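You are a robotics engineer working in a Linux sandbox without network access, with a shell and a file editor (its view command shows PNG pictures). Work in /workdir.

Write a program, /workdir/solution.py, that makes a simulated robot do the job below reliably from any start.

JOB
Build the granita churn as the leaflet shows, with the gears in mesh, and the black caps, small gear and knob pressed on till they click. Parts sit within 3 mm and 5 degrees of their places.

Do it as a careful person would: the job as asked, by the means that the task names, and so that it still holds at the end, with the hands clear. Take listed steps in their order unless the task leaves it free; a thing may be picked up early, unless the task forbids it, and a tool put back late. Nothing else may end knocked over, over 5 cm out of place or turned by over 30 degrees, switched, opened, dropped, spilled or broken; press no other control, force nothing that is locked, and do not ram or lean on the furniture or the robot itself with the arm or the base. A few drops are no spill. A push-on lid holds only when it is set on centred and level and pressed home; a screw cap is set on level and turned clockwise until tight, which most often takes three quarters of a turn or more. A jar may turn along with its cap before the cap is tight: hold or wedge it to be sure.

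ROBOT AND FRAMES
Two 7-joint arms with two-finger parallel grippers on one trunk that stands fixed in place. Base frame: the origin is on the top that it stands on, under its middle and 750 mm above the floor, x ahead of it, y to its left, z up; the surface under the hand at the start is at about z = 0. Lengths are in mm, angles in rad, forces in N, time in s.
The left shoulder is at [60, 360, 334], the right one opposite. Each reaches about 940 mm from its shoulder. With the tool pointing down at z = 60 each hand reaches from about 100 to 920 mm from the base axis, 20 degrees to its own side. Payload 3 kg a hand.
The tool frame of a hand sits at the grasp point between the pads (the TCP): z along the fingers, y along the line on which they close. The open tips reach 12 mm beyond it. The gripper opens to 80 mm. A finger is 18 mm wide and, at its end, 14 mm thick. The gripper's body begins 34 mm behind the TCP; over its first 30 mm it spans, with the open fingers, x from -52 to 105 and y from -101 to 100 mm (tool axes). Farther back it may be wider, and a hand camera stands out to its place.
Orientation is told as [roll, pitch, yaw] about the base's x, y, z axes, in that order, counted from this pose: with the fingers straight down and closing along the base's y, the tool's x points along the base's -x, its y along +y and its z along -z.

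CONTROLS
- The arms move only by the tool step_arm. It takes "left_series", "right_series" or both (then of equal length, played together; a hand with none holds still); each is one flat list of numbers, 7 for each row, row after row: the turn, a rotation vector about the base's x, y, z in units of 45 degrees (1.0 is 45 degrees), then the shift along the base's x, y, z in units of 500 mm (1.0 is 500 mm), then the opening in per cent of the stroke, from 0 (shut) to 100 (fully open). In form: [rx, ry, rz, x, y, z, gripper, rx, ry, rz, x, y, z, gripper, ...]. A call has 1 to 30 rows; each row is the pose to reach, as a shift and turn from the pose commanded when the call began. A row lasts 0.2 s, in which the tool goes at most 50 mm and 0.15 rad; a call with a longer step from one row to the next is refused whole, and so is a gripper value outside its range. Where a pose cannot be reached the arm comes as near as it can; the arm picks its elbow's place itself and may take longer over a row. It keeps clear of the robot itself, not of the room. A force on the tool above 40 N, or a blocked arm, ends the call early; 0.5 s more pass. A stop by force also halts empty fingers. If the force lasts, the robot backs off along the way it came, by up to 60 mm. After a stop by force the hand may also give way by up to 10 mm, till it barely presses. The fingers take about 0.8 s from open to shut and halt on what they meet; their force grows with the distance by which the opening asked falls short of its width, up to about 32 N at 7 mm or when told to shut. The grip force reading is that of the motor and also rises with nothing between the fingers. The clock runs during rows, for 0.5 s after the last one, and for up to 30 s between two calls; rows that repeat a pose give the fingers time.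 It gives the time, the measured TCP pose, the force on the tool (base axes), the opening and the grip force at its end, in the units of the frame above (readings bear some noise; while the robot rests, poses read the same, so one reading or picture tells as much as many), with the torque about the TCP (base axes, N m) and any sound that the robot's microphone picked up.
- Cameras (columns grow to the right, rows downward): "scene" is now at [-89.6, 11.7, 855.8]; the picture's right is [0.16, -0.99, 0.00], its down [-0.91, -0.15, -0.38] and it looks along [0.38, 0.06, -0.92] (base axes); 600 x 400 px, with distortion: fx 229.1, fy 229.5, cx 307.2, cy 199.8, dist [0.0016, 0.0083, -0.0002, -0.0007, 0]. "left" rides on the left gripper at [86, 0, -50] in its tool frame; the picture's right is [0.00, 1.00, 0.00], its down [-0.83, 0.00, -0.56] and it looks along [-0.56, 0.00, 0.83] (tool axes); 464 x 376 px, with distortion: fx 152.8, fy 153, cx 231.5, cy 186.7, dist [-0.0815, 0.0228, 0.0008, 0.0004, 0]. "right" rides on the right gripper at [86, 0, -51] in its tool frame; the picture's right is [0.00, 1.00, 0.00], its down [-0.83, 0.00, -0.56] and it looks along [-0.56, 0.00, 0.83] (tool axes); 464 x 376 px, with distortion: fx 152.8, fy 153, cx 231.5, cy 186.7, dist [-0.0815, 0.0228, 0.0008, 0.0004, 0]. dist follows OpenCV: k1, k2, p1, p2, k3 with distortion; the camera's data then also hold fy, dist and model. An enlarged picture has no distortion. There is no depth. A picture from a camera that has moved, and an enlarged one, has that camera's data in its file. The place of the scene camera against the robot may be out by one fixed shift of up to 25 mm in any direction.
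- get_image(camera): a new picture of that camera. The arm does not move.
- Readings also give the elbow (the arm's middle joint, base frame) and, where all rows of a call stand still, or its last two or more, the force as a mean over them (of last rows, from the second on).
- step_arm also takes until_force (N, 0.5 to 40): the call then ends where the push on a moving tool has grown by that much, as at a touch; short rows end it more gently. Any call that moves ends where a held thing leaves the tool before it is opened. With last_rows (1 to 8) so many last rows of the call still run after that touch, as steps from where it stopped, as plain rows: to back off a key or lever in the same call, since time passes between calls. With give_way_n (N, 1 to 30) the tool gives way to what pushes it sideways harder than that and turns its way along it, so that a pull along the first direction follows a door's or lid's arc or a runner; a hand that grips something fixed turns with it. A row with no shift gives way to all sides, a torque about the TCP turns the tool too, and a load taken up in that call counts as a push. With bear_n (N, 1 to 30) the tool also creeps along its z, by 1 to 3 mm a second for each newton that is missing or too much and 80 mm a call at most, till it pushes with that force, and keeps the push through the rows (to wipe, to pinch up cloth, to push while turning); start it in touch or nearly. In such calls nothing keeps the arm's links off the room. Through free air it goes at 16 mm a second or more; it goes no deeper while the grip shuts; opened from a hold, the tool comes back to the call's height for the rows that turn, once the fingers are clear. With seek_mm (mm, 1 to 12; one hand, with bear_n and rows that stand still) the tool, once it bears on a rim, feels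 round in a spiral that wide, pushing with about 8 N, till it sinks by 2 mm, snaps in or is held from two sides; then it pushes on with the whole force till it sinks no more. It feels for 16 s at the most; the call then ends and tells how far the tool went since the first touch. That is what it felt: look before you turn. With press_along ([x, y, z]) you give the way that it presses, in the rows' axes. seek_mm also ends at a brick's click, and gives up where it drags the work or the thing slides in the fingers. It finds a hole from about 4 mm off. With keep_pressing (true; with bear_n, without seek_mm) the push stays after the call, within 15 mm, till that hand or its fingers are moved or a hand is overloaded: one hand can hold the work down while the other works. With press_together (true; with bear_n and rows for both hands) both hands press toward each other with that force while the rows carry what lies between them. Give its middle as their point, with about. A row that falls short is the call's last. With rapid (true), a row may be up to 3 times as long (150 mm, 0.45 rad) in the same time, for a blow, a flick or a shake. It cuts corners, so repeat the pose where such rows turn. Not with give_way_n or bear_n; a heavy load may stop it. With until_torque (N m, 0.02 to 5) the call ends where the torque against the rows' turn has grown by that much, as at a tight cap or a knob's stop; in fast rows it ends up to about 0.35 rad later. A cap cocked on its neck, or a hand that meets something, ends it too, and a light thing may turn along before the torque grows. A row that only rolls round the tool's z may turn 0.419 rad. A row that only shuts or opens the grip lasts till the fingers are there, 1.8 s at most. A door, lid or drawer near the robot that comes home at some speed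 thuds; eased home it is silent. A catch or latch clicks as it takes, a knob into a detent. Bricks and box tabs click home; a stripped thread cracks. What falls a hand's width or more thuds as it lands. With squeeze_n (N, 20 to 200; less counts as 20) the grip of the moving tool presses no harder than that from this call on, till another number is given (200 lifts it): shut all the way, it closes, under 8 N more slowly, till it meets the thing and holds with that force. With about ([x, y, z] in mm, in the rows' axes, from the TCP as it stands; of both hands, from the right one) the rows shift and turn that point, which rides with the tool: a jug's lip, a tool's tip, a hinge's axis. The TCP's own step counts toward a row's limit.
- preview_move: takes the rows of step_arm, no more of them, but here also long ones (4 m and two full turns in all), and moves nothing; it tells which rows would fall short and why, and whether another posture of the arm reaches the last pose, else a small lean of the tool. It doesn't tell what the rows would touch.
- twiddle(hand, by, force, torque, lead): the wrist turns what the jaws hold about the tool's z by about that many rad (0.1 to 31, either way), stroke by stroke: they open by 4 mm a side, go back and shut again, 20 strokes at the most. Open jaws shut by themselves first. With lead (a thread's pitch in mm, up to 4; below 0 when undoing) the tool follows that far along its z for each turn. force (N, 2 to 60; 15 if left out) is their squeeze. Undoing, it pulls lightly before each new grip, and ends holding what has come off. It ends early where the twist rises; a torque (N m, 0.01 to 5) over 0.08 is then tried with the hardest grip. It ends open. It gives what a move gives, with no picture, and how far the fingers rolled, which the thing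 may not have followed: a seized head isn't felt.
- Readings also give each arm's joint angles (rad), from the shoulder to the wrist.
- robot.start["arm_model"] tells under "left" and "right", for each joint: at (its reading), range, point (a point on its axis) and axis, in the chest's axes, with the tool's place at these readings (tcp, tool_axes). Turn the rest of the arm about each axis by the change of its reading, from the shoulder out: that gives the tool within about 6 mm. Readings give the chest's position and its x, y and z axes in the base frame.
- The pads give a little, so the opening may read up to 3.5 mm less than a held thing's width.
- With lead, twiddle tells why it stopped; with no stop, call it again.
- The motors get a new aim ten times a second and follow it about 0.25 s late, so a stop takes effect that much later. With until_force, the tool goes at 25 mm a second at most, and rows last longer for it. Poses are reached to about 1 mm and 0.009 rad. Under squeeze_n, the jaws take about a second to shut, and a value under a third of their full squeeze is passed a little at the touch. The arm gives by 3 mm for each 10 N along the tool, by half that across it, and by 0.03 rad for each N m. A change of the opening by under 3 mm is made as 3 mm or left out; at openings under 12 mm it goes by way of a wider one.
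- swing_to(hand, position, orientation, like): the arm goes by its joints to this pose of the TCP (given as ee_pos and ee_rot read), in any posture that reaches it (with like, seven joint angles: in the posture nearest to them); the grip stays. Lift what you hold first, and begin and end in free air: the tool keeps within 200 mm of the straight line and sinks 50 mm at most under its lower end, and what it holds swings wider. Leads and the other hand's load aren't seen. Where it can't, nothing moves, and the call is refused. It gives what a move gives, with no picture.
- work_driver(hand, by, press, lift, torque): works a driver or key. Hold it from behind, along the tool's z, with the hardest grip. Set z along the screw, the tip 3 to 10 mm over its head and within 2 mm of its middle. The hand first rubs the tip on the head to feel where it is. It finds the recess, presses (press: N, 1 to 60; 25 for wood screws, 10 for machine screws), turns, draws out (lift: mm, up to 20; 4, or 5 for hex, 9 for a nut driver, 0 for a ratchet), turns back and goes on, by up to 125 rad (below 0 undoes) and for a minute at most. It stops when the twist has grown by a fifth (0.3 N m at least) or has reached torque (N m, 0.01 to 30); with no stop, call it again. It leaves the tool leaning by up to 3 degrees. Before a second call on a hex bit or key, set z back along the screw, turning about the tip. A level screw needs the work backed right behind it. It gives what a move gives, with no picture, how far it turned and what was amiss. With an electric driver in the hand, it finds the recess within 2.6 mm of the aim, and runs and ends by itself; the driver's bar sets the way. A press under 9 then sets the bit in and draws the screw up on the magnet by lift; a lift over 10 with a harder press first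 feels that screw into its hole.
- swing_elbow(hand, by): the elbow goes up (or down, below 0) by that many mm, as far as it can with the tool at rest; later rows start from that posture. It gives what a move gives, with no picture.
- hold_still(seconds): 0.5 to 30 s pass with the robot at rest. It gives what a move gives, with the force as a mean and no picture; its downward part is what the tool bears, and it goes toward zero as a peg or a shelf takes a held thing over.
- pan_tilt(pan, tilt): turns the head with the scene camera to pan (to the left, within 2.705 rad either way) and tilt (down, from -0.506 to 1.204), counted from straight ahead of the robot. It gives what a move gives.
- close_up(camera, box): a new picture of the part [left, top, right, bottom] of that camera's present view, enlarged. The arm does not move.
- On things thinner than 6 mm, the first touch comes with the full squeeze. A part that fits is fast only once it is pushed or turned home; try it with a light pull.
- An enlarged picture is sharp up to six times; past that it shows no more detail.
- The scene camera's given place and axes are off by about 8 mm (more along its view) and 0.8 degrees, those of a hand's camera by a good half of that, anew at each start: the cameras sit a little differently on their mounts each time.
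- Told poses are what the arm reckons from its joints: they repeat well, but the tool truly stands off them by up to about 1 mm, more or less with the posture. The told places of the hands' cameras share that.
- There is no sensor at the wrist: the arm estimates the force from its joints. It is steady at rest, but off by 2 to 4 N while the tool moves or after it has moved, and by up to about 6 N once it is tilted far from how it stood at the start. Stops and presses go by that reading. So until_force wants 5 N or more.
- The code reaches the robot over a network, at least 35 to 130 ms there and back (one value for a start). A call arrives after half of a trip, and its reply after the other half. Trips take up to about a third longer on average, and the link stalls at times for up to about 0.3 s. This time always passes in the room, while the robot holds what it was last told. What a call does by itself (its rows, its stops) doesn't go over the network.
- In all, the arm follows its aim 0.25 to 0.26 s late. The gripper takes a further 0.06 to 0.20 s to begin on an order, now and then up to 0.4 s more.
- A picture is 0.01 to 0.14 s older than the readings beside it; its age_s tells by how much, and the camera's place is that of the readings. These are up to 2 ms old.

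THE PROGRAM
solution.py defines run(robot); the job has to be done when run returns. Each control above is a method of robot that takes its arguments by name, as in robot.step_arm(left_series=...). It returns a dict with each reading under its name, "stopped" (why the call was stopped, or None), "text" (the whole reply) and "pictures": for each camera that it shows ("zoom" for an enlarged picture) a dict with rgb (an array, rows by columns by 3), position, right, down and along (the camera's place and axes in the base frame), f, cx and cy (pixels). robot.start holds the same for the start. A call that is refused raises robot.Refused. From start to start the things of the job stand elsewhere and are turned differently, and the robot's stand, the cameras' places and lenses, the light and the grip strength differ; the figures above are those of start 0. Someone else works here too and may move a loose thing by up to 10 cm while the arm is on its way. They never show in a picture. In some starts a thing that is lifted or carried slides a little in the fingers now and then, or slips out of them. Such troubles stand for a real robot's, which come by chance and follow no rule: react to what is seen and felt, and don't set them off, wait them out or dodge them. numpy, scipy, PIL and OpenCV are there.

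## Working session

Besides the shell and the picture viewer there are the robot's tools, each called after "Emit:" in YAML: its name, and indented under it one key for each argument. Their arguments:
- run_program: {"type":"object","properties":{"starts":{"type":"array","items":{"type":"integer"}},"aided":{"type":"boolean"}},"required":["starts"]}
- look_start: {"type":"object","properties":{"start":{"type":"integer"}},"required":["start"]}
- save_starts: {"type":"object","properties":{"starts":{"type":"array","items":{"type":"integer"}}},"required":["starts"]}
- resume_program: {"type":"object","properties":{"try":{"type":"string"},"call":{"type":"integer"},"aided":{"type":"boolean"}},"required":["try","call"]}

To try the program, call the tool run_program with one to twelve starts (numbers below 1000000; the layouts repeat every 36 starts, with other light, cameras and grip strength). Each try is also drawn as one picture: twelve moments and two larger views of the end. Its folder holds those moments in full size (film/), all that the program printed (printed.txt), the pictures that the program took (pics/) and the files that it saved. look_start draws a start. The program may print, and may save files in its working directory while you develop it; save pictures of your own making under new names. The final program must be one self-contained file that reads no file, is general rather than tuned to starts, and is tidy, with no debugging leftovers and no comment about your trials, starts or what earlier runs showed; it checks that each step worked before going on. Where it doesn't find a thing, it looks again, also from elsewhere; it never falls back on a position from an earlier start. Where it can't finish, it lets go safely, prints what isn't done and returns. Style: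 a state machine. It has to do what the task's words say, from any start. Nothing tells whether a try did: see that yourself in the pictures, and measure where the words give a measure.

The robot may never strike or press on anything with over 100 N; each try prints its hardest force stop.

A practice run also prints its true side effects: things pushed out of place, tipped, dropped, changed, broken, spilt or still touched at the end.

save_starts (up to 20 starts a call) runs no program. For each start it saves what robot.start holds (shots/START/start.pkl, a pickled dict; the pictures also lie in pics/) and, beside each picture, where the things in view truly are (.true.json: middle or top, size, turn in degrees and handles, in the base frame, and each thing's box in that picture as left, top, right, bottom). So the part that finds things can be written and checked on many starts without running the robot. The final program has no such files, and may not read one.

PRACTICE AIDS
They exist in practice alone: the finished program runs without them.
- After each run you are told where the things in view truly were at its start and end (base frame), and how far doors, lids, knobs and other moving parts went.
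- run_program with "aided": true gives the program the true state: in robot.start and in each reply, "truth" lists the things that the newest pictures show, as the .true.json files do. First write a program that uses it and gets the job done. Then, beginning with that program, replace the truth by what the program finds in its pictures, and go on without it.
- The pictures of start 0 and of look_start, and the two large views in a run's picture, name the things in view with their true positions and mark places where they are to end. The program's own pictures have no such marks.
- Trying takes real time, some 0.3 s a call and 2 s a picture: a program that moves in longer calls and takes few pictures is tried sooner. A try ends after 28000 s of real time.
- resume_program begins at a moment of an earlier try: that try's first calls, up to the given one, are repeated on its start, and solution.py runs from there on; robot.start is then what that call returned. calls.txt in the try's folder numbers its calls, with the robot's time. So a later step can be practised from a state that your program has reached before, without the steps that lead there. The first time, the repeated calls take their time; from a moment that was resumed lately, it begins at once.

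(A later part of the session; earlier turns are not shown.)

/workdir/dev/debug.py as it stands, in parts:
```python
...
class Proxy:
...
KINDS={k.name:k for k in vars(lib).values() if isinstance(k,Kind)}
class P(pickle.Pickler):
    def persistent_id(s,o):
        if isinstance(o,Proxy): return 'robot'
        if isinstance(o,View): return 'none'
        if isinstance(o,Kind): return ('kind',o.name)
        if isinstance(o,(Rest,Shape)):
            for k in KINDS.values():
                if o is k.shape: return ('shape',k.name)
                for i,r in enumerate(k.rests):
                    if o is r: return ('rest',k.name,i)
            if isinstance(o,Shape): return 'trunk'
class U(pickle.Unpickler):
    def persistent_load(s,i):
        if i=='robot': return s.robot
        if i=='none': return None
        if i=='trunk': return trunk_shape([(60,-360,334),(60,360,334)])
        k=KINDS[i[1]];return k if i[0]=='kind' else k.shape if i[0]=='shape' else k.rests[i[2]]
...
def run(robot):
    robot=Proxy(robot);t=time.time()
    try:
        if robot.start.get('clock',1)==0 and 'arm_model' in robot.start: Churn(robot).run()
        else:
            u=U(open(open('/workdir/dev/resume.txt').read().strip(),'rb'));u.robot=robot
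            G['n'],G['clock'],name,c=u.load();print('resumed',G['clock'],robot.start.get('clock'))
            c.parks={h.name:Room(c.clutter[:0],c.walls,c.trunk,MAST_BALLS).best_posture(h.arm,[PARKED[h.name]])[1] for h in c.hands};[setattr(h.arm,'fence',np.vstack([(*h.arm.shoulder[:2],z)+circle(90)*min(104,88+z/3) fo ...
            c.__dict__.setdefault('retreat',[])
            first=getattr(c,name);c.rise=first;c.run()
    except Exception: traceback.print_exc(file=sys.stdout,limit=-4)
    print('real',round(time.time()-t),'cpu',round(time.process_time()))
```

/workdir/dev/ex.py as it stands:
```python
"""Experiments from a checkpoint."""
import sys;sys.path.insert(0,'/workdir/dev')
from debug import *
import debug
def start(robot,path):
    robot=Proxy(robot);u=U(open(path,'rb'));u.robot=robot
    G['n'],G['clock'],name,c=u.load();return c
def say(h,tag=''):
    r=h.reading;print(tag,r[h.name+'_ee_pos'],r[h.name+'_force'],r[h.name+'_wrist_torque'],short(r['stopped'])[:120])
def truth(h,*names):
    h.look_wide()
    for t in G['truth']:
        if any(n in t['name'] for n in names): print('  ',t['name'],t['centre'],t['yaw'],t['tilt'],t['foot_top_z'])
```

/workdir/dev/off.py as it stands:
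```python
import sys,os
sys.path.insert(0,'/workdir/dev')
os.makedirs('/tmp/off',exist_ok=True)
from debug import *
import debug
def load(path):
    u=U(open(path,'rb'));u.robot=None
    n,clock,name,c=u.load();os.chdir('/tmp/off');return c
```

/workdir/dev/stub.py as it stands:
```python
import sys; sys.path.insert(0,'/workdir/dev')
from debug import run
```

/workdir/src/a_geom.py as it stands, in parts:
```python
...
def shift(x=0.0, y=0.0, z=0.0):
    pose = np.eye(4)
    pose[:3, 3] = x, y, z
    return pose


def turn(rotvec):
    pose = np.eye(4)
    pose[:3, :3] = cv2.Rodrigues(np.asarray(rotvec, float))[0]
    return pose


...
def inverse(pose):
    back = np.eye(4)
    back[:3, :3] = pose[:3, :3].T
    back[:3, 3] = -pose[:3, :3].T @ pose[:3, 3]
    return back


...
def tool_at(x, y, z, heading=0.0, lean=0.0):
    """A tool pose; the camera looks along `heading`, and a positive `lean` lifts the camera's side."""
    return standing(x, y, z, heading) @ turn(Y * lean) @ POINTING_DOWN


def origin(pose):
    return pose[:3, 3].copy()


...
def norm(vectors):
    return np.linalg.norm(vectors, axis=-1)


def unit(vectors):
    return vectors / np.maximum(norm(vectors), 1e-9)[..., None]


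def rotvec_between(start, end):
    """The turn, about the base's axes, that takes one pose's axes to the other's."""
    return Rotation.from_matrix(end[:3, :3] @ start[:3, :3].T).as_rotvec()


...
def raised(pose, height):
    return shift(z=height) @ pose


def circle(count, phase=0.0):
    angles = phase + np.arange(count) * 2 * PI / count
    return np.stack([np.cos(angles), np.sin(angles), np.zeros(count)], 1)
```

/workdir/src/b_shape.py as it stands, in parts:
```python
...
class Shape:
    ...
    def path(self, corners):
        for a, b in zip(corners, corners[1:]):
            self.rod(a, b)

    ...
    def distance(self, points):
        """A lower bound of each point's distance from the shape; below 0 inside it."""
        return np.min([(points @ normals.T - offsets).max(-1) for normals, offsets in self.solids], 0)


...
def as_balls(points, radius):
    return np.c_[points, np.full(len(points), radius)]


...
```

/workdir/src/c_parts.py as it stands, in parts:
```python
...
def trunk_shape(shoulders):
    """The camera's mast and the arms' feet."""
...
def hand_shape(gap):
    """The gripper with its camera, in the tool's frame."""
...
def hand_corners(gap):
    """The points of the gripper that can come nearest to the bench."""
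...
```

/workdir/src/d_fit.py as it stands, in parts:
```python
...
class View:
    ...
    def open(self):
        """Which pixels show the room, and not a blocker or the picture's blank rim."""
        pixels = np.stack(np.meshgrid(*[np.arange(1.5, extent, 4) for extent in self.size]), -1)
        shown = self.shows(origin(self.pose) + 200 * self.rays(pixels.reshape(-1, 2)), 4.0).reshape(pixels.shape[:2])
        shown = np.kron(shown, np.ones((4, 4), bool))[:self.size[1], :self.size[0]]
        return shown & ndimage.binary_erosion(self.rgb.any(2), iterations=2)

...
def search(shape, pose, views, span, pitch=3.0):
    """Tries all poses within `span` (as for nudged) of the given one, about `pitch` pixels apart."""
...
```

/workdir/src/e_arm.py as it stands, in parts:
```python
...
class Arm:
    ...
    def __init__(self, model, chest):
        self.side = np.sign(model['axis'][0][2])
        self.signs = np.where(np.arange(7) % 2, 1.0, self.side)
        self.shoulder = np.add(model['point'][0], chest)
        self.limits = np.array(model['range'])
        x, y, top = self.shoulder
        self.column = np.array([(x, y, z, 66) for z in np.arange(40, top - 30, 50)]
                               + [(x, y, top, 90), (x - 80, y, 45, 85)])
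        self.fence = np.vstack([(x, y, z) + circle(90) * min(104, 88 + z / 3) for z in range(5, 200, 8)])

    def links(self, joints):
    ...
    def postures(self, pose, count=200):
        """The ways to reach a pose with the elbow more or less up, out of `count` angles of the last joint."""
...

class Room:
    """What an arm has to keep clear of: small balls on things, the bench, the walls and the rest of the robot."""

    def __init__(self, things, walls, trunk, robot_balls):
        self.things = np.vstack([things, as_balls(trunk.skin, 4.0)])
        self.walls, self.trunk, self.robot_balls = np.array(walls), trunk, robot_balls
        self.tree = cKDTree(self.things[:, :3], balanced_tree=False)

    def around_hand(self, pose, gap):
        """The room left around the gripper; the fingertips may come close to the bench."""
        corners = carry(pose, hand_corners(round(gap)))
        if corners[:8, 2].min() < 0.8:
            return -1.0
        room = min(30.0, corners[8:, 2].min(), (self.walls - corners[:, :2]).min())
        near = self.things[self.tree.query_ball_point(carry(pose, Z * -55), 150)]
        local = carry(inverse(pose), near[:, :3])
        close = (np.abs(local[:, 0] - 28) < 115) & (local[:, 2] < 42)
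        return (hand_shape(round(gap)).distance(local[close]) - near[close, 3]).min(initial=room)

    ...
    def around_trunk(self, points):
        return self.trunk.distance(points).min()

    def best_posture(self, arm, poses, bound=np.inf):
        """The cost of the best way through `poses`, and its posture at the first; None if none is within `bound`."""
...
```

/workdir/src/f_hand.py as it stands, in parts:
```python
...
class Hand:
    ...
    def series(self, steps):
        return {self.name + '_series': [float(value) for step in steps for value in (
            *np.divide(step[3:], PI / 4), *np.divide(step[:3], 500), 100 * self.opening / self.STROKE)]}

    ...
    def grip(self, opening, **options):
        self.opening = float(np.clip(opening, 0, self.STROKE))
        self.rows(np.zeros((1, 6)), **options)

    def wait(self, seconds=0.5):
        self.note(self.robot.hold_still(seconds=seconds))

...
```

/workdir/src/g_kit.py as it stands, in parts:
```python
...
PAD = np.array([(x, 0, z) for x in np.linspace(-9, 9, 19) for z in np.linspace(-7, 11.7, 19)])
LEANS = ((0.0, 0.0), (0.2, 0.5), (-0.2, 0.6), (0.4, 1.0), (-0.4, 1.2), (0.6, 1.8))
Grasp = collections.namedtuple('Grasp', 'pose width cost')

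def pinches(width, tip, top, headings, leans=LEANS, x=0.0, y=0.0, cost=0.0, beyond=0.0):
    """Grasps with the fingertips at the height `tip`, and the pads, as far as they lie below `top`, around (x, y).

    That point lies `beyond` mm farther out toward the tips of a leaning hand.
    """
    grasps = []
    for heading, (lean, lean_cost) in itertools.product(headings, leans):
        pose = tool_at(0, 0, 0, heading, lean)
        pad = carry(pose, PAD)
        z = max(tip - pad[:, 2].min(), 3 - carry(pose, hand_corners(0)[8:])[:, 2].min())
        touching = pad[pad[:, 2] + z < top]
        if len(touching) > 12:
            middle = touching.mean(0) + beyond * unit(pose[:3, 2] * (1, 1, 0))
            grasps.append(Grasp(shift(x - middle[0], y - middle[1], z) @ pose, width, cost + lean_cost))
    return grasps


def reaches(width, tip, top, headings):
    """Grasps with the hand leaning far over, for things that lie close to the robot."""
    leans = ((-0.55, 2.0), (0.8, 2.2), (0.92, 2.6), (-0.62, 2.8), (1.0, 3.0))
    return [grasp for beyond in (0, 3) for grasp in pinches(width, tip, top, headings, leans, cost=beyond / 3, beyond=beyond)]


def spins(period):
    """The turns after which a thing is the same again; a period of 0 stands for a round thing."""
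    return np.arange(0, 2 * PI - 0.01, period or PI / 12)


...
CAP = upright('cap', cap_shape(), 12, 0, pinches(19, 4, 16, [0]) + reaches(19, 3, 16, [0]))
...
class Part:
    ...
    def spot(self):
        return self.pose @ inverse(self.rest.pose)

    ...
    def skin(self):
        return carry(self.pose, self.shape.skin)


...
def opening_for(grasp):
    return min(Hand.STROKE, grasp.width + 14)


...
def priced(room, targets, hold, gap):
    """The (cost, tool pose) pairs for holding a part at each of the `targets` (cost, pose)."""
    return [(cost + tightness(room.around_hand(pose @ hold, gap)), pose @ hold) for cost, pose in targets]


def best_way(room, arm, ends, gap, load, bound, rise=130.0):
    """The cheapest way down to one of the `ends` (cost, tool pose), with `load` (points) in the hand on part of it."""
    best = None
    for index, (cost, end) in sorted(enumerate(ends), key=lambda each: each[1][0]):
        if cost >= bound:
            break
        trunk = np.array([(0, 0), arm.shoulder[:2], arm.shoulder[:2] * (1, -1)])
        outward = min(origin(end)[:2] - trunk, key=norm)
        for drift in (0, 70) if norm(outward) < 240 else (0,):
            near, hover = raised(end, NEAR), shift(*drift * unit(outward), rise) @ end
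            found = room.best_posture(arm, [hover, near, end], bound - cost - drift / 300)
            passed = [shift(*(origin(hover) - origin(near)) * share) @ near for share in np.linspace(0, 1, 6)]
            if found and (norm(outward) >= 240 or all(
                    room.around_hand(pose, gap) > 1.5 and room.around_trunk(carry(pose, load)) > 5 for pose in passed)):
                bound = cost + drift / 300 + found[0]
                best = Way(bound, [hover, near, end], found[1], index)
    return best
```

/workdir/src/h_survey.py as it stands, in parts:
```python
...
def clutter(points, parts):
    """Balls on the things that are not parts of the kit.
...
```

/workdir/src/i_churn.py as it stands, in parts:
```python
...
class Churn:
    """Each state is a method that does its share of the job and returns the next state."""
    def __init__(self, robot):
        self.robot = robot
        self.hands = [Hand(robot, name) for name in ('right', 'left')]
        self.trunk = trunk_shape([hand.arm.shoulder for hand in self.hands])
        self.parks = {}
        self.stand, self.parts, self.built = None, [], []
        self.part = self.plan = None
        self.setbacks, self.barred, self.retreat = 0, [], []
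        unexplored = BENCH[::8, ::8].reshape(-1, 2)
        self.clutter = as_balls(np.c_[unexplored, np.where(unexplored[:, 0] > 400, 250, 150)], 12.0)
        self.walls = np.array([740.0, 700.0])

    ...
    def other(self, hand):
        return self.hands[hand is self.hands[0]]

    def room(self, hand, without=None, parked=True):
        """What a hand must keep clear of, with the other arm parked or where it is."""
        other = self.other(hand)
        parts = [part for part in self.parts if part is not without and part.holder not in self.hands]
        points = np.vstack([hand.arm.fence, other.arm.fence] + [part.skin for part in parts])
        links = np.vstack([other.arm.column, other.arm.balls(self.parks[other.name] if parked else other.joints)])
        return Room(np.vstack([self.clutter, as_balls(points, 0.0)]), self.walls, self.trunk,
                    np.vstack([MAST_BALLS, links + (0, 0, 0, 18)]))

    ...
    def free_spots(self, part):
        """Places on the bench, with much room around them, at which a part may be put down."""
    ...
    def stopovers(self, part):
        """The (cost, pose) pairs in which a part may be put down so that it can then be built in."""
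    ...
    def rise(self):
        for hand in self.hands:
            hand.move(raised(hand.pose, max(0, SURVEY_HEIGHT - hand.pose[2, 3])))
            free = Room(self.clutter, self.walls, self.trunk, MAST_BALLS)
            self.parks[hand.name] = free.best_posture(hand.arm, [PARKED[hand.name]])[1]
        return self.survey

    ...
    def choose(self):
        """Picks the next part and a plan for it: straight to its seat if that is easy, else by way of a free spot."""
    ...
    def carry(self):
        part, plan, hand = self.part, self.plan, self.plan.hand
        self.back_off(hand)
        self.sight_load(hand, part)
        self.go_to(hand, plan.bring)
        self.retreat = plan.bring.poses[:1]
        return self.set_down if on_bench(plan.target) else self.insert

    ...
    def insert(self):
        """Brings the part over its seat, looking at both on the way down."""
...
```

```bash
cd /workdir && cat > solution.py <<'EOF'
import sys,re; sys.path.insert(0,'/workdir/dev')
from ex import *
def run(robot):
    robot=Proxy(robot)
    c=Churn(robot);c.rise();c.clutter=c.clutter[:0]
    ax=c.hands[0].arm.shoulder[:2]
    for h,a,leans in ((c.hands[0],30,(0.5,0.7,0.8,0.86,0.92,1.0)),(c.hands[1],75,(0.0,-0.3,-0.45,-0.55,-0.62,-0.7))):
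      a=np.radians(a);u=np.array([np.cos(a),np.sin(a)])
      for lean in leans:
        heading=a if lean>0 else a+PI
        top=tool_at(*(ax+u*230),230,heading,lean)
        room=c.room(h);f=room.best_posture(h.arm,[top,tool_at(*(ax+u*130),60,heading,lean)])
        if not f:
            ps=h.arm.postures(top);print('no best',lean,len(ps))
            if not len(ps): continue
            f=(0,ps[np.abs(ps[:,2]).argmin()])
        try: c.go(h,f[1])
        except Exception as e: print('go',lean,e);continue
        for gap in (80,33,0):
            h.grip(gap)
            for z in (25,):
                out=[]
                for m in (100,90):
                    p=tool_at(*(ax+u*m),z,heading,lean);q=tool_at(*(ax+u*200),z,heading,lean)
                    steps=[np.r_[origin(x)-origin(h.pose),rotvec_between(h.pose,x)] for x in (q,p)]
                    t=robot.preview_move(**h.series(steps))['text']
                    s=re.search(r'row 2: (.*?); short by ([\d.]+) mm',t)
                    if s:
                        hi=m+float(s.group(2));p=tool_at(*(ax+u*hi),z,heading,lean);cs=carry(p,hand_corners(gap));r=norm(cs[:,:2]-ax)
                        out.append((hi,'tips',r[:8].min().round(1).item(),'body',r[8:].min().round(1).item(),s.group(1)[-12:]))
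                    else: out.append(t[:80])
                print(lean,gap,out)
        h.grip(80)
EOF
```

```text
(no output)
```

Emit:
run_program:
  starts: [0]

```text
start 0: the program ran to its end; ended at 87 s after 139 calls; force stops 0; side effects: none; picture: runs/022_start0/film.png
truly, at the start (base frame, mm): churn stand middle [391.0, 16.0, 82.0], turned -91.0 degrees; chiller pack middle [246.0, 17.0, 47.0], turned -96.0 degrees; chiller pack middle [402.0, 329.0, 47.0], turned 159.0 degrees; chiller pack middle [260.0, 122.0, 47.0], turned -88.0 degrees; chiller pack middle [153.0, 188.0, 47.0], turned 117.0 degrees; freezing can middle [433.0, 212.0, 53.0], turned 134.0 degrees; churn paddle middle [455.0, -192.0, 75.0], turned -15.0 degrees; can lid middle [204.0, 337.0, 14.0], turned 14.0 degrees; gear bridge middle [147.0, 20.0, 13.0], turned -114.0 degrees; large gear middle [233.0, -217.0, 13.0], turned -87.0 degrees; locking cap middle [221.0, -106.0, 9.0], turned -68.0 degrees; locking cap middle [55.0, -239.0, 9.0], turned -131.0 degrees; small gear middle [351.0, -253.0, 11.0], turned 113.0 degrees; crank knob middle [276.0, -315.0, 9.0], turned -19.0 degrees; leaflet middle [621.0, 86.0, 133.0], turned -89.0 degrees; granita pot middle [280.0, -565.0, 28.0], turned -90.0 degrees
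truly, at the end (base frame, mm): churn stand middle [391.0, 16.0, 82.0], turned -91.0 degrees; chiller pack middle [246.0, 17.0, 47.0], turned -96.0 degrees; chiller pack middle [402.0, 329.0, 47.0], turned 159.0 degrees; chiller pack middle [260.0, 122.0, 47.0], turned -88.0 degrees; chiller pack middle [153.0, 188.0, 47.0], turned 117.0 degrees; freezing can middle [433.0, 212.0, 53.0], turned 134.0 degrees; churn paddle middle [455.0, -192.0, 75.0], turned -15.0 degrees; can lid middle [204.0, 337.0, 14.0], turned 14.0 degrees; gear bridge middle [147.0, 20.0, 13.0], turned -114.0 degrees; large gear middle [233.0, -217.0, 13.0], turned -87.0 degrees; locking cap middle [221.0, -106.0, 9.0], turned -68.0 degrees; locking cap middle [55.0, -239.0, 9.0], turned -131.0 degrees; small gear middle [351.0, -253.0, 11.0], turned 113.0 degrees; crank knob middle [276.0, -315.0, 9.0], turned -19.0 degrees
.1, "robot's body"), (114.0, 'tips', 107.0, 'body', 105.1, "robot's body")]
1.0 33 [(116.0, 'tips', 102.6, 'body', 107.0, "robot's body"), (116.0, 'tips', 102.6, 'body', 107.0, "robot's body")]
1.0 0 [(116.0, 'tips', 101.3, 'body', 107.0, "robot's body"), (116.0, 'tips', 101.3, 'body', 107.0, "robot's body")]
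no best 0.0 2
0.0 80 [(167.0, 'tips', 163.0, 'body', 116.2, 'he other arm'), (167.0, 'tips', 163.0, 'body', 116.2, 'he other arm')]
0.0 33 [(167.0, 'tips', 158.9, 'body', 116.2, 'he other arm'), (167.0, 'tips', 158.9, 'body', 116.2, 'he other arm')]
0.0 0 [(167.0, 'tips', 158.0, 'body', 116.2, 'he other arm'), (167.0, 'tips', 158.0, 'body', 116.2, 'he other arm')]
no best -0.3 34
-0.3 80 [(140.0, 'tips', 134.1, 'body', 104.7, "robot's body"), (140.0, 'tips', 134.1, 'body', 104.7, "robot's body")]
-0.3 33 [(140.0, 'tips', 129.0, 'body', 104.7, "robot's body"), (140.0, 'tips', 129.0, 'body', 104.7, "robot's body")]
-0.3 0 [(140.0, 'tips', 127.9, 'body', 104.7, "robot's body"), (140.0, 'tips', 127.9, 'body', 104.7, "robot's body")]
no best -0.45 55
-0.45 80 [(132.0, 'tips', 125.4, 'body', 105.7, "robot's body"), (131.0, 'tips', 124.4, 'body', 104.7, "robot's body")]
-0.45 33 [(132.0, 'tips', 119.9, 'body', 105.7, "robot's body"), (131.0, 'tips', 119.0, 'body', 104.7, "robot's body")]
-0.45 0 [(132.0, 'tips', 118.8, 'body', 105.7, "robot's body"), (131.0, 'tips', 117.8, 'body', 104.7, "robot's body")]
-0.55 80 [(125.0, 'tips', 118.2, 'body', 105.1, "robot's body"), (125.0, 'tips', 118.2, 'body', 105.1, "robot's body")]
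-0.55 33 [(125.0, 'tips', 112.4, 'body', 105.1, "robot's body"), (125.0, 'tips', 112.4, 'body', 105.1, "robot's body")]
-0.55 0 [(125.0, 'tips', 111.2, 'body', 105.1, "robot's body"), (125.0, 'tips', 111.2, 'body', 105.1, "robot's body")]
-0.62 80 [(133.0, 'tips', 125.4, 'body', 117.5, 'he other arm'), (134.0, 'tips', 126.4, 'body', 118.5, 'he other arm')]
-0.62 33 [(129.0, 'tips', 116.1, 'body', 113.5, 'he other arm'), (134.0, 'tips', 121.0, 'body', 118.5, 'he other arm')]
-0.62 0 [(129.0, 'tips', 114.9, 'body', 113.5, 'he other arm'), (134.0, 'tips', 119.9, 'body', 118.5, 'he other arm')]
-0.7 80 [(118.0, 'tips', 111.0, 'body', 107.9, 'he other arm'), (118.0, 'tips', 111.0, 'body', 107.9, "robot's body")]
-0.7 33 [(118.0, 'tips', 104.9, 'body', 107.9, 'he other arm'), (118.0, 'tips', 104.9, 'body', 107.9, "robot's body")]
-0.7 0 [(118.0, 'tips', 103.6, 'body', 107.9, 'he other arm'), (118.0, 'tips', 103.6, 'body', 107.9, "robot's body")]
```

```bash
cd /workdir && cat runs/022_start0/printed.txt | cut -c1-190; cp dev/stub.py solution.py
```

```text
no best 0.5 77
0.5 80 [(174.0, 'tips', 165.4, 'body', 114.0, 'he shoulder)'), (174.0, 'tips', 165.4, 'body', 114.0, 'he shoulder)')]
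0.5 33 [(174.0, 'tips', 161.3, 'body', 114.0, 'he shoulder)'), (174.0, 'tips', 161.3, 'body', 114.0, 'he shoulder)')]
0.5 0 [(174.0, 'tips', 160.5, 'body', 114.0, 'he shoulder)'), (174.0, 'tips', 160.5, 'body', 114.0, 'he shoulder)')]
no best 0.7 83
0.7 80 [(147.0, 'tips', 138.5, 'body', 108.1, "robot's body"), (147.0, 'tips', 138.5, 'body', 108.1, "robot's body")]
0.7 33 [(147.0, 'tips', 133.6, 'body', 108.1, "robot's body"), (147.0, 'tips', 133.6, 'body', 108.1, "robot's body")]
0.7 0 [(147.0, 'tips', 132.6, 'body', 108.1, "robot's body"), (147.0, 'tips', 132.6, 'body', 108.1, "robot's body")]
0.8 80 [(137.0, 'tips', 128.7, 'body', 107.8, "robot's body"), (137.0, 'tips', 128.7, 'body', 107.8, "robot's body")]
0.8 33 [(136.0, 'tips', 122.5, 'body', 106.8, "robot's body"), (137.0, 'tips', 123.4, 'body', 107.8, "robot's body")]
0.8 0 [(136.0, 'tips', 121.3, 'body', 106.8, "robot's body"), (137.0, 'tips', 122.3, 'body', 107.8, "robot's body")]
0.86 80 [(130.0, 'tips', 122.0, 'body', 106.8, "robot's body"), (130.0, 'tips', 122.0, 'body', 106.8, "robot's body")]
0.86 33 [(130.0, 'tips', 116.4, 'body', 106.8, "robot's body"), (130.0, 'tips', 116.4, 'body', 106.8, "robot's body")]
0.86 0 [(130.0, 'tips', 115.3, 'body', 106.8, "robot's body"), (130.0, 'tips', 115.3, 'body', 106.8, "robot's body")]
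0.92 80 [(123.0, 'tips', 115.4, 'body', 105.9, "robot's body"), (124.0, 'tips', 116.3, 'body', 106.9, "robot's body")]
0.92 33 [(123.0, 'tips', 109.5, 'body', 105.9, "robot's body"), (124.0, 'tips', 110.5, 'body', 106.9, "robot's body")]
0.92 0 [(123.0, 'tips', 108.2, 'body', 105.9, "robot's body"), (124.0, 'tips', 109.2, 'body', 106.9, "robot's body")]
1.0 80 [(114.0, 'tips', 107.0, 'body', 105.1, "robot's body"), (114.0, 'tips', 107.0, 'body', 105.1, "robot's body")]
1.0 33 [(116.0, 'tips', 102.6, 'body', 107.0, "robot's body"), (116.0, 'tips', 102.6, 'body', 107.0, "robot's body")]
1.0 0 [(116.0, 'tips', 101.3, 'body', 107.0, "robot's body"), (116.0, 'tips', 101.3, 'body', 107.0, "robot's body")]
no best 0.0 2
0.0 80 [(167.0, 'tips', 163.0, 'body', 116.2, 'he other arm'), (167.0, 'tips', 163.0, 'body', 116.2, 'he other arm')]
0.0 33 [(167.0, 'tips', 158.9, 'body', 116.2, 'he other arm'), (167.0, 'tips', 158.9, 'body', 116.2, 'he other arm')]
0.0 0 [(167.0, 'tips', 158.0, 'body', 116.2, 'he other arm'), (167.0, 'tips', 158.0, 'body', 116.2, 'he other arm')]
no best -0.3 34
-0.3 80 [(140.0, 'tips', 134.1, 'body', 104.7, "robot's body"), (140.0, 'tips', 134.1, 'body', 104.7, "robot's body")]
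-0.3 33 [(140.0, 'tips', 129.0, 'body', 104.7, "robot's body"), (140.0, 'tips', 129.0, 'body', 104.7, "robot's body")]
-0.3 0 [(140.0, 'tips', 127.9, 'body', 104.7, "robot's body"), (140.0, 'tips', 127.9, 'body', 104.7, "robot's body")]
no best -0.45 55
-0.45 80 [(132.0, 'tips', 125.4, 'body', 105.7, "robot's body"), (131.0, 'tips', 124.4, 'body', 104.7, "robot's body")]
-0.45 33 [(132.0, 'tips', 119.9, 'body', 105.7, "robot's body"), (131.0, 'tips', 119.0, 'body', 104.7, "robot's body")]
-0.45 0 [(132.0, 'tips', 118.8, 'body', 105.7, "robot's body"), (131.0, 'tips', 117.8, 'body', 104.7, "robot's body")]
-0.55 80 [(125.0, 'tips', 118.2, 'body', 105.1, "robot's body"), (125.0, 'tips', 118.2, 'body', 105.1, "robot's body")]
-0.55 33 [(125.0, 'tips', 112.4, 'body', 105.1, "robot's body"), (125.0, 'tips', 112.4, 'body', 105.1, "robot's body")]
-0.55 0 [(125.0, 'tips', 111.2, 'body', 105.1, "robot's body"), (125.0, 'tips', 111.2, 'body', 105.1, "robot's body")]
-0.62 80 [(133.0, 'tips', 125.4, 'body', 117.5, 'he other arm'), (134.0, 'tips', 126.4, 'body', 118.5, 'he other arm')]
-0.62 33 [(129.0, 'tips', 116.1, 'body', 113.5, 'he other arm'), (134.0, 'tips', 121.0, 'body', 118.5, 'he other arm')]
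-0.62 0 [(129.0, 'tips', 114.9, 'body', 113.5, 'he other arm'), (134.0, 'tips', 119.9, 'body', 118.5, 'he other arm')]
-0.7 80 [(118.0, 'tips', 111.0, 'body', 107.9, 'he other arm'), (118.0, 'tips', 111.0, 'body', 107.9, "robot's body")]
-0.7 33 [(118.0, 'tips', 104.9, 'body', 107.9, 'he other arm'), (118.0, 'tips', 104.9, 'body', 107.9, "robot's body")]
-0.7 0 [(118.0, 'tips', 103.6, 'body', 107.9, 'he other arm'), (118.0, 'tips', 103.6, 'body', 107.9, "robot's body")]
```

```bash
cd /workdir && python - <<'EOF'
import re
def sub(path,old,new,count=1):
    s=open(path).read()
    assert old in s,(path,old)
    open(path,'w').write(s.replace(old,new) if count==0 else s.replace(old,new,count))
sub('src/e_arm.py',"""        self.fence = np.vstack([(x, y, z) + circle(90) * min(104, 88 + z / 3) for z in range(5, 200, 8)])
""","")
sub('src/e_arm.py',"""class Room:
""",'''class Trunk:
    """The robot's fixed parts. Its own guard keeps the fingers and the hand's body this far from an arm's axis."""

    FINGERS, BODY = 99.5, 105.0

    def __init__(self, shoulders):
        self.shape, self.axes = trunk_shape(shoulders), np.array(shoulders)[:, :2]
        fences = [(x, y, z) + circle(90) * self.FINGERS for x, y in self.axes for z in range(5, 200, 8)]
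        self.balls = np.vstack([as_balls(self.shape.skin, 4.0), as_balls(np.vstack(fences), 0.0)])


class Room:
''')
sub('src/e_arm.py',"np.vstack([things, as_balls(trunk.skin, 4.0)])","np.vstack([things, trunk.balls])")
sub('src/e_arm.py',"""        room = min(30.0, corners[8:, 2].min(), (self.walls - corners[:, :2]).min())
""","""        room = min(30.0, corners[8:, 2].min(), (self.walls - corners[:, :2]).min(),
                   norm(corners[8:, None, :2] - self.trunk.axes).min() - Trunk.BODY)
""")
sub('src/e_arm.py',"self.trunk.distance(points)","self.trunk.shape.distance(points)")
sub('src/i_churn.py',"self.trunk = trunk_shape(","self.trunk = Trunk(")
sub('src/i_churn.py',"np.vstack([hand.arm.fence, other.arm.fence] + [part.skin for part in parts])","np.vstack([np.zeros((0, 3))] + [part.skin for part in parts])")
sub('src/g_kit.py',"""        trunk = np.array([(0, 0), arm.shoulder[:2], arm.shoulder[:2] * (1, -1)])
        outward = min(origin(end)[:2] - trunk, key=norm)
""","""        outward = min(origin(end)[:2] - np.vstack([(0, 0), room.trunk.axes]), key=norm)
""")
sub('dev/debug.py',"return trunk_shape([(60,-360,334),(60,360,334)])","return TRUNK")
sub('dev/debug.py',"class P(pickle.Pickler):","TRUNK=Trunk([(60,-360,334),(60,360,334)])\nclass P(pickle.Pickler):")
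sub('dev/debug.py',"        if isinstance(o,View): return 'none'\n","        if isinstance(o,View): return 'none'\n        if isinstance(o,Trunk): return 'trunk'\n")
sub('dev/debug.py',""";[setattr(h.arm,'fence',np.vstack([(*h.arm.shoulder[:2],z)+circle(90)*min(104,88+z/3) for z in range(5,200,8)])) for h in c.hands]""","")
sub('dev/off.py',"u.robot=None","u.robot=type('R',(),{'Refused':type('Refused',(Exception,),{})})")
EOF
cat > /tmp/t.py <<'EOF'
import sys;sys.path.insert(0,'/workdir/dev')
from off import *
c=load('/workdir/runs/018_start0/ck/0441_choose.pkl')
t=time.time();c.choose();print(open('log.txt').read()[-400:])
EOF
python /tmp/t.py
```

```text
Traceback (most recent call last):
  File "/tmp/t.py", line 4, in <module>
    t=time.time();c.choose();print(open('log.txt').read()[-400:])
                  ~~~~~~~~^^
  File "/workdir/dev/debug.py", line 87, in g
    with open(f"ck/{G['n']:04d}_{name}.pkl",'wb') as o: P(o).dump((G['n'],G['clock'],name,self))
                                                        ~~~~~~~~~^^^^^^^^^^^^^^^^^^^^^^^^^^^^^^^
_pickle.PicklingError: Can't pickle <class 'off.R'>: attribute lookup R on off failed
```

```bash
cd /workdir && cat > dev/off.py <<'EOF'
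import sys,os
sys.path.insert(0,'/workdir/dev')
os.makedirs('/tmp/off',exist_ok=True)
from debug import *
import debug
class Fake:
    start=None
    class Refused(Exception): pass
def load(path):
    u=U(open(path,'rb'));u.robot=Proxy(Fake)
    n,clock,name,c=u.load();os.chdir('/tmp/off');return c
EOF
python /tmp/t.py
```

```text
Traceback (most recent call last):
  File "/tmp/t.py", line 4, in <module>
    t=time.time();c.choose();print(open('log.txt').read()[-400:])
                  ~~~~~~~~^^
  File "/workdir/dev/debug.py", line 88, in g
    try: r=f(self)
           ~^^^^^^
  File "/workdir/src/i_churn.py", line 321, in choose
    raise Trouble(f'there is no way to take the {self.step.kind.name}')
lib.Trouble: there is no way to take the cap
```

```bash
cd /workdir && cat > /tmp/t.py <<'EOF'
import sys;sys.path.insert(0,'/workdir/dev')
from off import *
c=load('/workdir/runs/018_start0/ck/0441_choose.pkl')
part=[p for p in c.parts if p.kind is CAP and p.holder is None][0]
print([p6(s)[:2] for s in c.free_spots(part)])
T=c.stopovers(part);print(len(T))
for hand in c.hands:
  room=c.room(hand,without=part);arm=hand.arm
  for g in part.rest.grasps:
    gap=opening_for(g);hold=g.pose;load=carry(inverse(hold),part.shape.skin[::8])
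    picks=priced(room,[(g.cost,part.spot@turn(Z*y)) for y in spins(0)],hold,gap)
    f=best_way(room,arm,picks,gap,load,20)
    if f:
        places=priced(room,T,hold,g.width+RELEASE)
        b=best_way(room,arm,places,gap,load,20)
        print(hand.name,p6(f.poses[2]@POINTING_DOWN),g.cost,round(f.cost,1),b and round(b.cost,1))
EOF
python /tmp/t.py
```

```text
[array([240., 150.]), array([330., 195.]), array([405., 210.]), array([ 435., -180.])]
24
```

```bash
cd /workdir && cat >> /tmp/t.py <<'EOF'
hand=c.hands[0];room=c.room(hand,without=part);arm=hand.arm
g=part.rest.grasps[-1];gap=opening_for(g);load=carry(inverse(g.pose),part.shape.skin[::8])
for yaw in (45,60,75):
    end=part.spot@turn(Z*np.radians(yaw))@g.pose
    outward = min(origin(end)[:2] - np.vstack([(0, 0), room.trunk.axes]), key=norm);print(outward)
    for drift in (0,70):
        near, hover = raised(end, NEAR), shift(*drift * unit(outward), 130) @ end
        found = room.best_posture(arm, [hover, near, end])
        passed = [shift(*(origin(hover) - origin(near)) * share) @ near for share in np.linspace(0, 1, 6)]
        print(yaw,room.around_hand(end,gap),found and round(float(found[0]),1),[round(float(room.around_hand(p,gap)),1) for p in passed],round(float(min(room.around_trunk(carry(p,load)) for p in passed))))
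    p=raised(end,35);near=room.things[room.tree.query_ball_point(origin(p),150)];d=hand_shape(round(gap)).distance(carry(inverse(p),near[:,:3]))-near[:,3]
    print(near[d.argmin()],carry(inverse(p),near[d.argmin(),:3]),d.min())
EOF
python /tmp/t.py
```

```text
[array([240., 150.]), array([330., 195.]), array([405., 210.]), array([ 435., -180.])]
24
[ -1.02 124.35]
45 -2.30877676483588 2.7 [-2.5, -3.4, -1.8, -2.1, -2.8, -1.2] 20
45 -2.30877676483588 2.4 [-2.5, 5.6, 14.3, 23.7, 30.0, 30.0] 20
[  68. -272.   60.    6.] [ 12.14 -32.08  15.18] -2.523325719225138
[ -2.23 125.28]
60 1.0556574702342978 2.0 [1.0, -0.0, 1.6, 0.2, 0.5, 1.8] 20
60 1.0556574702342978 2.1 [1.0, 10.1, 17.5, 27.0, 30.0, 21.6] 20
[  77.28 -262.01   61.      0.  ] [ 10.04 -30.54  10.05] 0.9964780152365211
[ -3.64 125.87]
75 3.0 None [5.1, 6.1, 6.7, 5.0, 6.6, 5.9] 21
75 3.0 None [5.1, 16.8, 26.0, 30.0, 27.7, 17.6] 21
[  84.07 -263.46   61.      0.  ] [ 13.97 -34.35  16.17] 5.084779283749253
```

```bash
cd /workdir && cat > solution.py <<'EOF'
import sys,re; sys.path.insert(0,'/workdir/dev')
from ex import *
def run(robot):
    robot=Proxy(robot)
    c=Churn(robot);c.rise();c.clutter=c.clutter[:0]
    ax=c.hands[0].arm.shoulder[:2]
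    h=c.hands[0];a=np.radians(30);u=np.array([np.cos(a),np.sin(a)])
    for lean,off in ((1.0,0),(1.0,15),(1.0,30),(1.0,45),(1.0,-30),(1.2,0),(1.2,30),(0.92,30)):
        heading=a+np.radians(off)
        top=tool_at(*(ax+u*230),230,heading,lean)
        room=c.room(h);f=room.best_posture(h.arm,[top,tool_at(*(ax+u*130),60,heading,lean)])
        if not f:
            ps=h.arm.postures(top);print('no best',lean,len(ps))
            if not len(ps): continue
            f=(0,ps[np.abs(ps[:,2]).argmin()])
        try: c.go(h,f[1])
        except Exception as e: print('go',lean,e);continue
        for gap in (80,50,33,0):
            h.grip(gap);h.wait(0.5)
            out=[]
            for m in (100,):
                p=tool_at(*(ax+u*m),45,heading,lean);q=tool_at(*(ax+u*200),45,heading,lean)
                steps=[np.r_[origin(x)-origin(h.pose),rotvec_between(h.pose,x)] for x in (q,p)]
                t=robot.preview_move(**h.series(steps))['text']
                s=re.search(r'row 2: (.*?); short by ([\d.]+) mm',t)
                if s:
                    hi=m+float(s.group(2));p=tool_at(*(ax+u*hi),45,heading,lean);cs=carry(p,hand_corners(gap));r=norm(cs[:,:2]-ax)
                    r80=norm(carry(p,hand_corners(80))[:,:2]-ax)
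                    out.append((hi,'tips',r[:8].min().round(1).item(),'open',r80[:8].min().round(1).item(),'body',r[8:].min().round(1).item(),s.group(1)[-12:]))
                else: out.append(t[:80])
            print(lean,off,gap,out)
        h.grip(80)
    print('.'*1500)
EOF
```

```text
(no output)
```

Emit:
run_program:
  starts: [0]

```text
start 0: the program ran to its end; ended at 98 s after 116 calls; force stops 0; side effects: none; picture: runs/023_start0/film.png
truly, at the start (base frame, mm): churn stand middle [391.0, 16.0, 82.0], turned -91.0 degrees; chiller pack middle [246.0, 17.0, 47.0], turned -96.0 degrees; chiller pack middle [402.0, 329.0, 47.0], turned 159.0 degrees; chiller pack middle [260.0, 122.0, 47.0], turned -88.0 degrees; chiller pack middle [153.0, 188.0, 47.0], turned 117.0 degrees; freezing can middle [433.0, 212.0, 53.0], turned 134.0 degrees; churn paddle middle [455.0, -192.0, 75.0], turned -15.0 degrees; can lid middle [204.0, 337.0, 14.0], turned 14.0 degrees; gear bridge middle [147.0, 20.0, 13.0], turned -114.0 degrees; large gear middle [233.0, -217.0, 13.0], turned -87.0 degrees; locking cap middle [221.0, -106.0, 9.0], turned -68.0 degrees; locking cap middle [55.0, -239.0, 9.0], turned -131.0 degrees; small gear middle [351.0, -253.0, 11.0], turned 113.0 degrees; crank knob middle [276.0, -315.0, 9.0], turned -19.0 degrees; leaflet middle [621.0, 86.0, 133.0], turned -89.0 degrees; granita pot middle [280.0, -565.0, 28.0], turned -90.0 degrees
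truly, at the end (base frame, mm): churn stand middle [391.0, 16.0, 82.0], turned -91.0 degrees; chiller pack middle [246.0, 17.0, 47.0], turned -96.0 degrees; chiller pack middle [402.0, 329.0, 47.0], turned 159.0 degrees; chiller pack middle [260.0, 122.0, 47.0], turned -88.0 degrees; chiller pack middle [153.0, 188.0, 47.0], turned 117.0 degrees; freezing can middle [433.0, 212.0, 53.0], turned 134.0 degrees; churn paddle middle [455.0, -192.0, 75.0], turned -15.0 degrees; can lid middle [204.0, 337.0, 14.0], turned 14.0 degrees; gear bridge middle [147.0, 20.0, 13.0], turned -114.0 degrees; large gear middle [233.0, -217.0, 13.0], turned -87.0 degrees; locking cap middle [221.0, -106.0, 9.0], turned -68.0 degrees; locking cap middle [55.0, -239.0, 9.0], turned -131.0 degrees; small gear middle [351.0, -253.0, 11.0], turned 113.0 degrees; crank knob middle [276.0, -315.0, 9.0], turned -19.0 degrees; granita pot middle [280.0, -565.0, 28.0], turned -90.0 degrees; granita pot middle [195.0, -565.0, 28.0], turned -90.0 degrees
 'body', 108.6, "robot's body")]
1.2 0 80 [(112.0, 'tips', 105.7, 'open', 105.7, 'body', 123.5, "robot's body")]
1.2 0 50 [(117.0, 'tips', 105.8, 'open', 110.3, 'body', 128.5, "robot's body")]
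1.2 0 33 [(119.0, 'tips', 106.1, 'open', 112.2, 'body', 130.5, "robot's body")]
1.2 0 0 [(120.0, 'tips', 105.8, 'open', 113.1, 'body', 131.4, "robot's body")]
1.2 30 80 [(138.0, 'tips', 106.3, 'open', 106.3, 'body', 140.4, "robot's body")]
1.2 30 50 [(134.0, 'tips', 105.5, 'open', 102.6, 'body', 136.4, "robot's body")]
1.2 30 33 [(131.0, 'tips', 105.1, 'open', 99.9, 'body', 133.4, "robot's body")]
1.2 30 0 [(123.0, 'tips', 103.6, 'open', 92.6, 'body', 125.5, "robot's body")]
0.92 30 80 [(139.0, 'tips', 106.7, 'open', 106.7, 'body', 115.2, "robot's body")]
0.92 30 50 [(136.0, 'tips', 106.9, 'open', 103.9, 'body', 112.2, "robot's body")]
0.92 30 33 [(133.0, 'tips', 106.5, 'open', 101.1, 'body', 109.2, "robot's body")]
0.92 30 0 [(127.0, 'tips', 107.1, 'open', 95.6, 'body', 103.2, "robot's body")]
............................................................................................................................................................................................................................................................................................................................................................................................................................................................................................................................................................................................................................................................................................................................................................................................................................................................................................................................................................................................................................................................................................................................................................................................................................................................................................................................................................................................................................................................................................................................................................
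```

```bash
cd /workdir && cat runs/023_start0/printed.txt | cut -c1-120; cp dev/stub.py solution.py
```

```text
1.0 0 80 [(112.0, 'tips', 105.2, 'open', 105.2, 'body', 103.1, "robot's body")]
1.0 0 50 [(117.0, 'tips', 105.3, 'open', 109.8, 'body', 108.0, "robot's body")]
1.0 0 33 [(119.0, 'tips', 105.6, 'open', 111.7, 'body', 110.0, "robot's body")]
1.0 0 0 [(120.0, 'tips', 105.3, 'open', 112.6, 'body', 111.0, "robot's body")]
1.0 15 80 [(125.0, 'tips', 106.3, 'open', 106.3, 'body', 111.8, "robot's body")]
1.0 15 50 [(125.0, 'tips', 106.3, 'open', 106.3, 'body', 111.8, "robot's body")]
1.0 15 33 [(125.0, 'tips', 106.0, 'open', 106.3, 'body', 111.8, "robot's body")]
1.0 15 0 [(122.0, 'tips', 104.5, 'open', 103.5, 'body', 108.8, "robot's body")]
1.0 30 80 [(137.0, 'tips', 104.9, 'open', 104.9, 'body', 120.5, "robot's body")]
1.0 30 50 [(134.0, 'tips', 105.0, 'open', 102.1, 'body', 117.5, "robot's body")]
1.0 30 33 [(133.0, 'tips', 106.6, 'open', 101.2, 'body', 116.5, "robot's body")]
1.0 30 0 [(125.0, 'tips', 105.1, 'open', 93.9, 'body', 108.6, "robot's body")]
1.0 45 80 [(152.0, 'tips', 106.8, 'open', 106.8, 'body', 129.9, "robot's body")]
1.0 45 50 [(142.0, 'tips', 105.1, 'open', 97.2, 'body', 122.2, "robot's body")]
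1.0 45 33 [(138.0, 'tips', 106.3, 'open', 93.4, 'body', 119.2, "robot's body")]
1.0 45 0 [(125.0, 'tips', 104.3, 'open', 81.1, 'body', 106.6, "robot's body")]
1.0 -30 80 [(134.0, 'tips', 102.1, 'open', 102.1, 'body', 117.5, "robot's body")]
1.0 -30 50 [(133.0, 'tips', 104.0, 'open', 101.2, 'body', 116.5, "robot's body")]
1.0 -30 33 [(131.0, 'tips', 104.6, 'open', 99.4, 'body', 114.5, "robot's body")]
1.0 -30 0 [(125.0, 'tips', 105.1, 'open', 93.9, 'body', 108.6, "robot's body")]
1.2 0 80 [(112.0, 'tips', 105.7, 'open', 105.7, 'body', 123.5, "robot's body")]
1.2 0 50 [(117.0, 'tips', 105.8, 'open', 110.3, 'body', 128.5, "robot's body")]
1.2 0 33 [(119.0, 'tips', 106.1, 'open', 112.2, 'body', 130.5, "robot's body")]
1.2 0 0 [(120.0, 'tips', 105.8, 'open', 113.1, 'body', 131.4, "robot's body")]
1.2 30 80 [(138.0, 'tips', 106.3, 'open', 106.3, 'body', 140.4, "robot's body")]
1.2 30 50 [(134.0, 'tips', 105.5, 'open', 102.6, 'body', 136.4, "robot's body")]
1.2 30 33 [(131.0, 'tips', 105.1, 'open', 99.9, 'body', 133.4, "robot's body")]
1.2 30 0 [(123.0, 'tips', 103.6, 'open', 92.6, 'body', 125.5, "robot's body")]
0.92 30 80 [(139.0, 'tips', 106.7, 'open', 106.7, 'body', 115.2, "robot's body")]
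0.92 30 50 [(136.0, 'tips', 106.9, 'open', 103.9, 'body', 112.2, "robot's body")]
0.92 30 33 [(133.0, 'tips', 106.5, 'open', 101.1, 'body', 109.2, "robot's body")]
0.92 30 0 [(127.0, 'tips', 107.1, 'open', 95.6, 'body', 103.2, "robot's body")]
........................................................................................................................
```

```bash
cd /workdir
python - <<'EOF'
import json, collections, numpy as np
KIT={'churn stand':1,'chiller pack':4,'freezing can':1,'churn paddle':1,'can lid':1,'gear bridge':1,'large gear':1,'locking cap':2,'small gear':1,'crank knob':1}
for s in range(36):
    seen={}
    for c in ('scene','left','right'):
        d=json.load(open(f'shots/{s}/pics/000_{c}.true.json'))
        for t in d['things']: seen[(t['name'],tuple(t['centre']))]=t
    cnt=collections.Counter(k[0] for k in seen)
    miss={k:v-cnt[k] for k,v in KIT.items() if cnt[k]!=v}
    near=[]
    for (n,c),t in seen.items():
        if n in KIT:
            for b,ax in(('R',(60,-360)),('L',(60,360))):
                d=np.array(c[:2])-ax;r=np.hypot(*d)
                if r<145: near.append((n,b,round(r),round(np.degrees(np.arctan2(d[1],d[0]))),t['yaw']))
    print(s,len(seen),miss,near)
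print(t)
EOF
```

```text
0 16 {} [('locking cap', 'R', 121, 92, -131.0)]
1 16 {} []
2 16 {} []
3 15 {} [('locking cap', 'R', 129, 81, -87.0)]
4 16 {} []
5 16 {} [('locking cap', 'R', 114, 47, -134.0)]
6 16 {'churn paddle': 1} [('locking cap', 'R', 119, -37, -52.0), ('crank knob', 'R', 116, 32, -62.0)]
7 16 {'locking cap': 1} []
8 16 {} [('locking cap', 'R', 119, 87, 105.0)]
9 16 {} []
10 16 {} [('small gear', 'R', 144, 28, -110.0), ('crank knob', 'R', 123, -46, -171.0)]
11 16 {} [('small gear', 'R', 138, 78, 69.0)]
12 16 {} []
13 16 {} []
14 16 {} []
15 16 {} []
16 16 {} []
17 16 {} []
18 16 {} []
19 16 {} []
20 16 {} []
21 16 {} []
22 16 {} []
23 16 {} []
24 16 {} []
25 16 {} []
26 16 {} [('locking cap', 'R', 140, 6, 5.0)]
27 16 {} []
28 16 {'locking cap': 1} []
29 16 {} [('chiller pack', 'L', 141, -71, -173.0), ('large gear', 'R', 128, 96, 149.0)]
30 16 {} []
31 16 {} [('locking cap', 'R', 111, -33, -150.0)]
32 16 {} []
33 16 {'chiller pack': 1} []
34 16 {} [('chiller pack', 'L', 136, -52, -114.0), ('small gear', 'R', 136, 35, -147.0)]
35 15 {} [('chiller pack', 'L', 143, -34, -18.0)]
{'name': 'leaflet', 'centre': [624.0, 48.0, 133.0], 'size': [420.0, 193.0, 265.0], 'yaw': -88.0, 'tilt': 0, 'foot_top_z': [0.0, 265.0], 'box': [327, -15, 496, 154]}
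```

```bash
cd /workdir && cat > dev/sub.py <<'EOF'
def sub(path,old,new,count=1):
    path='/workdir/'+path
    s=open(path).read()
    assert old in s,(path,old)
    open(path,'w').write(s.replace(old,new) if count==0 else s.replace(old,new,count))
def between(path,a,b,new):
    path='/workdir/'+path
    s=open(path).read();i=s.index(a);j=s.index(b,i) if b else len(s)
    open(path,'w').write(s[:i]+new+s[j:])
EOF
python - <<'EOF'
import sys;sys.path.insert(0,'/workdir/dev')
from sub import *
between('src/e_arm.py','class Trunk:','class Room:','''class Trunk:
    """The robot's fixed parts, and the fence that its own guard draws around each arm's foot."""

    def __init__(self, shoulders):
        self.shape, self.axes = trunk_shape(shoulders), np.array(shoulders)[:, :2]
        fences = [(x, y, z) + 104 * circle(120) for x, y in self.axes for z in range(4, 200, 5)]
        self.balls = np.vstack([as_balls(self.shape.skin, 4.0), as_balls(np.vstack(fences), 0.0)])


''')
sub('src/e_arm.py',"""        room = min(30.0, corners[8:, 2].min(), (self.walls - corners[:, :2]).min(),
                   norm(corners[8:, None, :2] - self.trunk.axes).min() - Trunk.BODY)
""","""        room = min(30.0, corners[8:, 2].min(), (self.walls - corners[:, :2]).min())
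""")
between('src/g_kit.py','def pinches(','def spins(','''def pinches(width, tip, top, headings, leans=LEANS, x=0.0, y=0.0, cost=0.0, beyond=0.0):
    """Grasps with the fingertips at the height `tip`, and the pads, as far as they lie below `top`, around (x, y).

    That point lies `beyond` mm farther out toward the tips of a leaning hand.
    """
    grasps = []
    for heading, (lean, lean_cost) in itertools.product(headings, leans):
        pose = tool_at(0, 0, 0, heading, lean)
        pad, ahead = carry(pose, PAD), unit(pose[:3, 2] * (1, 1, 0))
        z = max(tip - pad[:, 2].min(), 2.5 - carry(pose, hand_corners(0)[8:])[:, 2].min())
        touching = pad[pad[:, 2] + z < top]
        if len(touching) > 12:
            middle = touching.mean(0) + beyond * ahead
            if np.sum(np.abs((touching - middle) @ ahead) < 0.5) >= 3:
                grasps.append(Grasp(shift(x - middle[0], y - middle[1], z) @ pose, width, cost + lean_cost))
    return grasps


def reaches(width, tip, top, headings):
    """Grasps with the hand leaning far over, for things that lie close to the robot."""
    leans = ((-0.55, 2.0), (0.8, 2.2), (0.88, 2.4), (0.95, 2.6), (-0.62, 2.8))
    return [grasp for beyond in (0, 3, 5, 7, 9)
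            for grasp in pinches(width, tip, top, headings, leans, cost=beyond ** 2 / 12, beyond=beyond)]


''')
sub('src/g_kit.py',"grasp.width + 14","grasp.width + 12")
EOF
cat > /tmp/t.py <<'EOF'
import sys;sys.path.insert(0,'/workdir/dev')
from off import *
c=load('/workdir/runs/018_start0/ck/0441_choose.pkl')
for k in KINDS.values(): print(k.name,len(k.rests[0].grasps))
print([(p6(g.pose@POINTING_DOWN)[[0,2,4]].round(1).tolist(),round(g.cost,1)) for g in CAP.rests[0].grasps])
t=time.time();c.choose();print(open('log.txt').read()[-400:])
EOF
python /tmp/t.py
```

```text
stand 0
chiller pack 74
can 12
paddle 24
lid 31
bridge 48
cap 30
small gear 38
large gear 552
knob 107
[([0.0, 15.7, 0.0], 0.0), ([0.8, 17.2, 11.5], 0.5), ([-0.8, 17.2, -11.5], 0.6), ([1.6, 18.3, 22.9], 1.0), ([-1.6, 18.3, -22.9], 1.2), ([2.1, 18.7, 34.4], 1.8), ([-1.9, 17.7, -31.5], 2.0), ([2.1, 17.6, 45.8], 2.2), ([1.7, 17.4, 50.4], 2.4), ([1.7, 19.2, 54.4], 2.6), ([-4.9, 17.7, -31.5], 2.8), ([-2.0, 17.8, -35.5], 2.8), ([5.1, 17.6, 45.8], 3.0), ([4.7, 17.4, 50.4], 3.1), ([4.7, 19.2, 54.4], 3.4), ([-5.0, 17.8, -35.5], 3.5), ([-6.9, 17.7, -31.5], 4.1), ([7.1, 17.6, 45.8], 4.3), ([6.7, 17.4, 50.4], 4.5), ([6.7, 19.2, 54.4], 4.7), ([-7.0, 17.8, -35.5], 4.9), ([-8.9, 17.7, -31.5], 6.1), ([9.1, 17.6, 45.8], 6.3), ([8.7, 17.4, 50.4], 6.5), ([8.7, 19.2, 54.4], 6.7), ([-9.0, 17.8, -35.5], 6.9), ([-10.9, 17.7, -31.5], 8.8), ([11.1, 17.6, 45.8], 8.9), ([10.7, 17.4, 50.4], 9.2), ([-11.0, 17.8, -35.5], 9.6)]Traceback (most recent call last):
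  File "/tmp/t.py", line 6, in <module>
    t=time.time();c.choose();print(open('log.txt').read()[-400:])
                  ~~~~~~~~^^
  File "/workdir/dev/debug.py", line 88, in g
    try: r=f(self)
           ~^^^^^^
  File "/workdir/src/i_churn.py", line 321, in choose
    raise Trouble(f'there is no way to take the {self.step.kind.name}')
lib.Trouble: there is no way to take the cap
```

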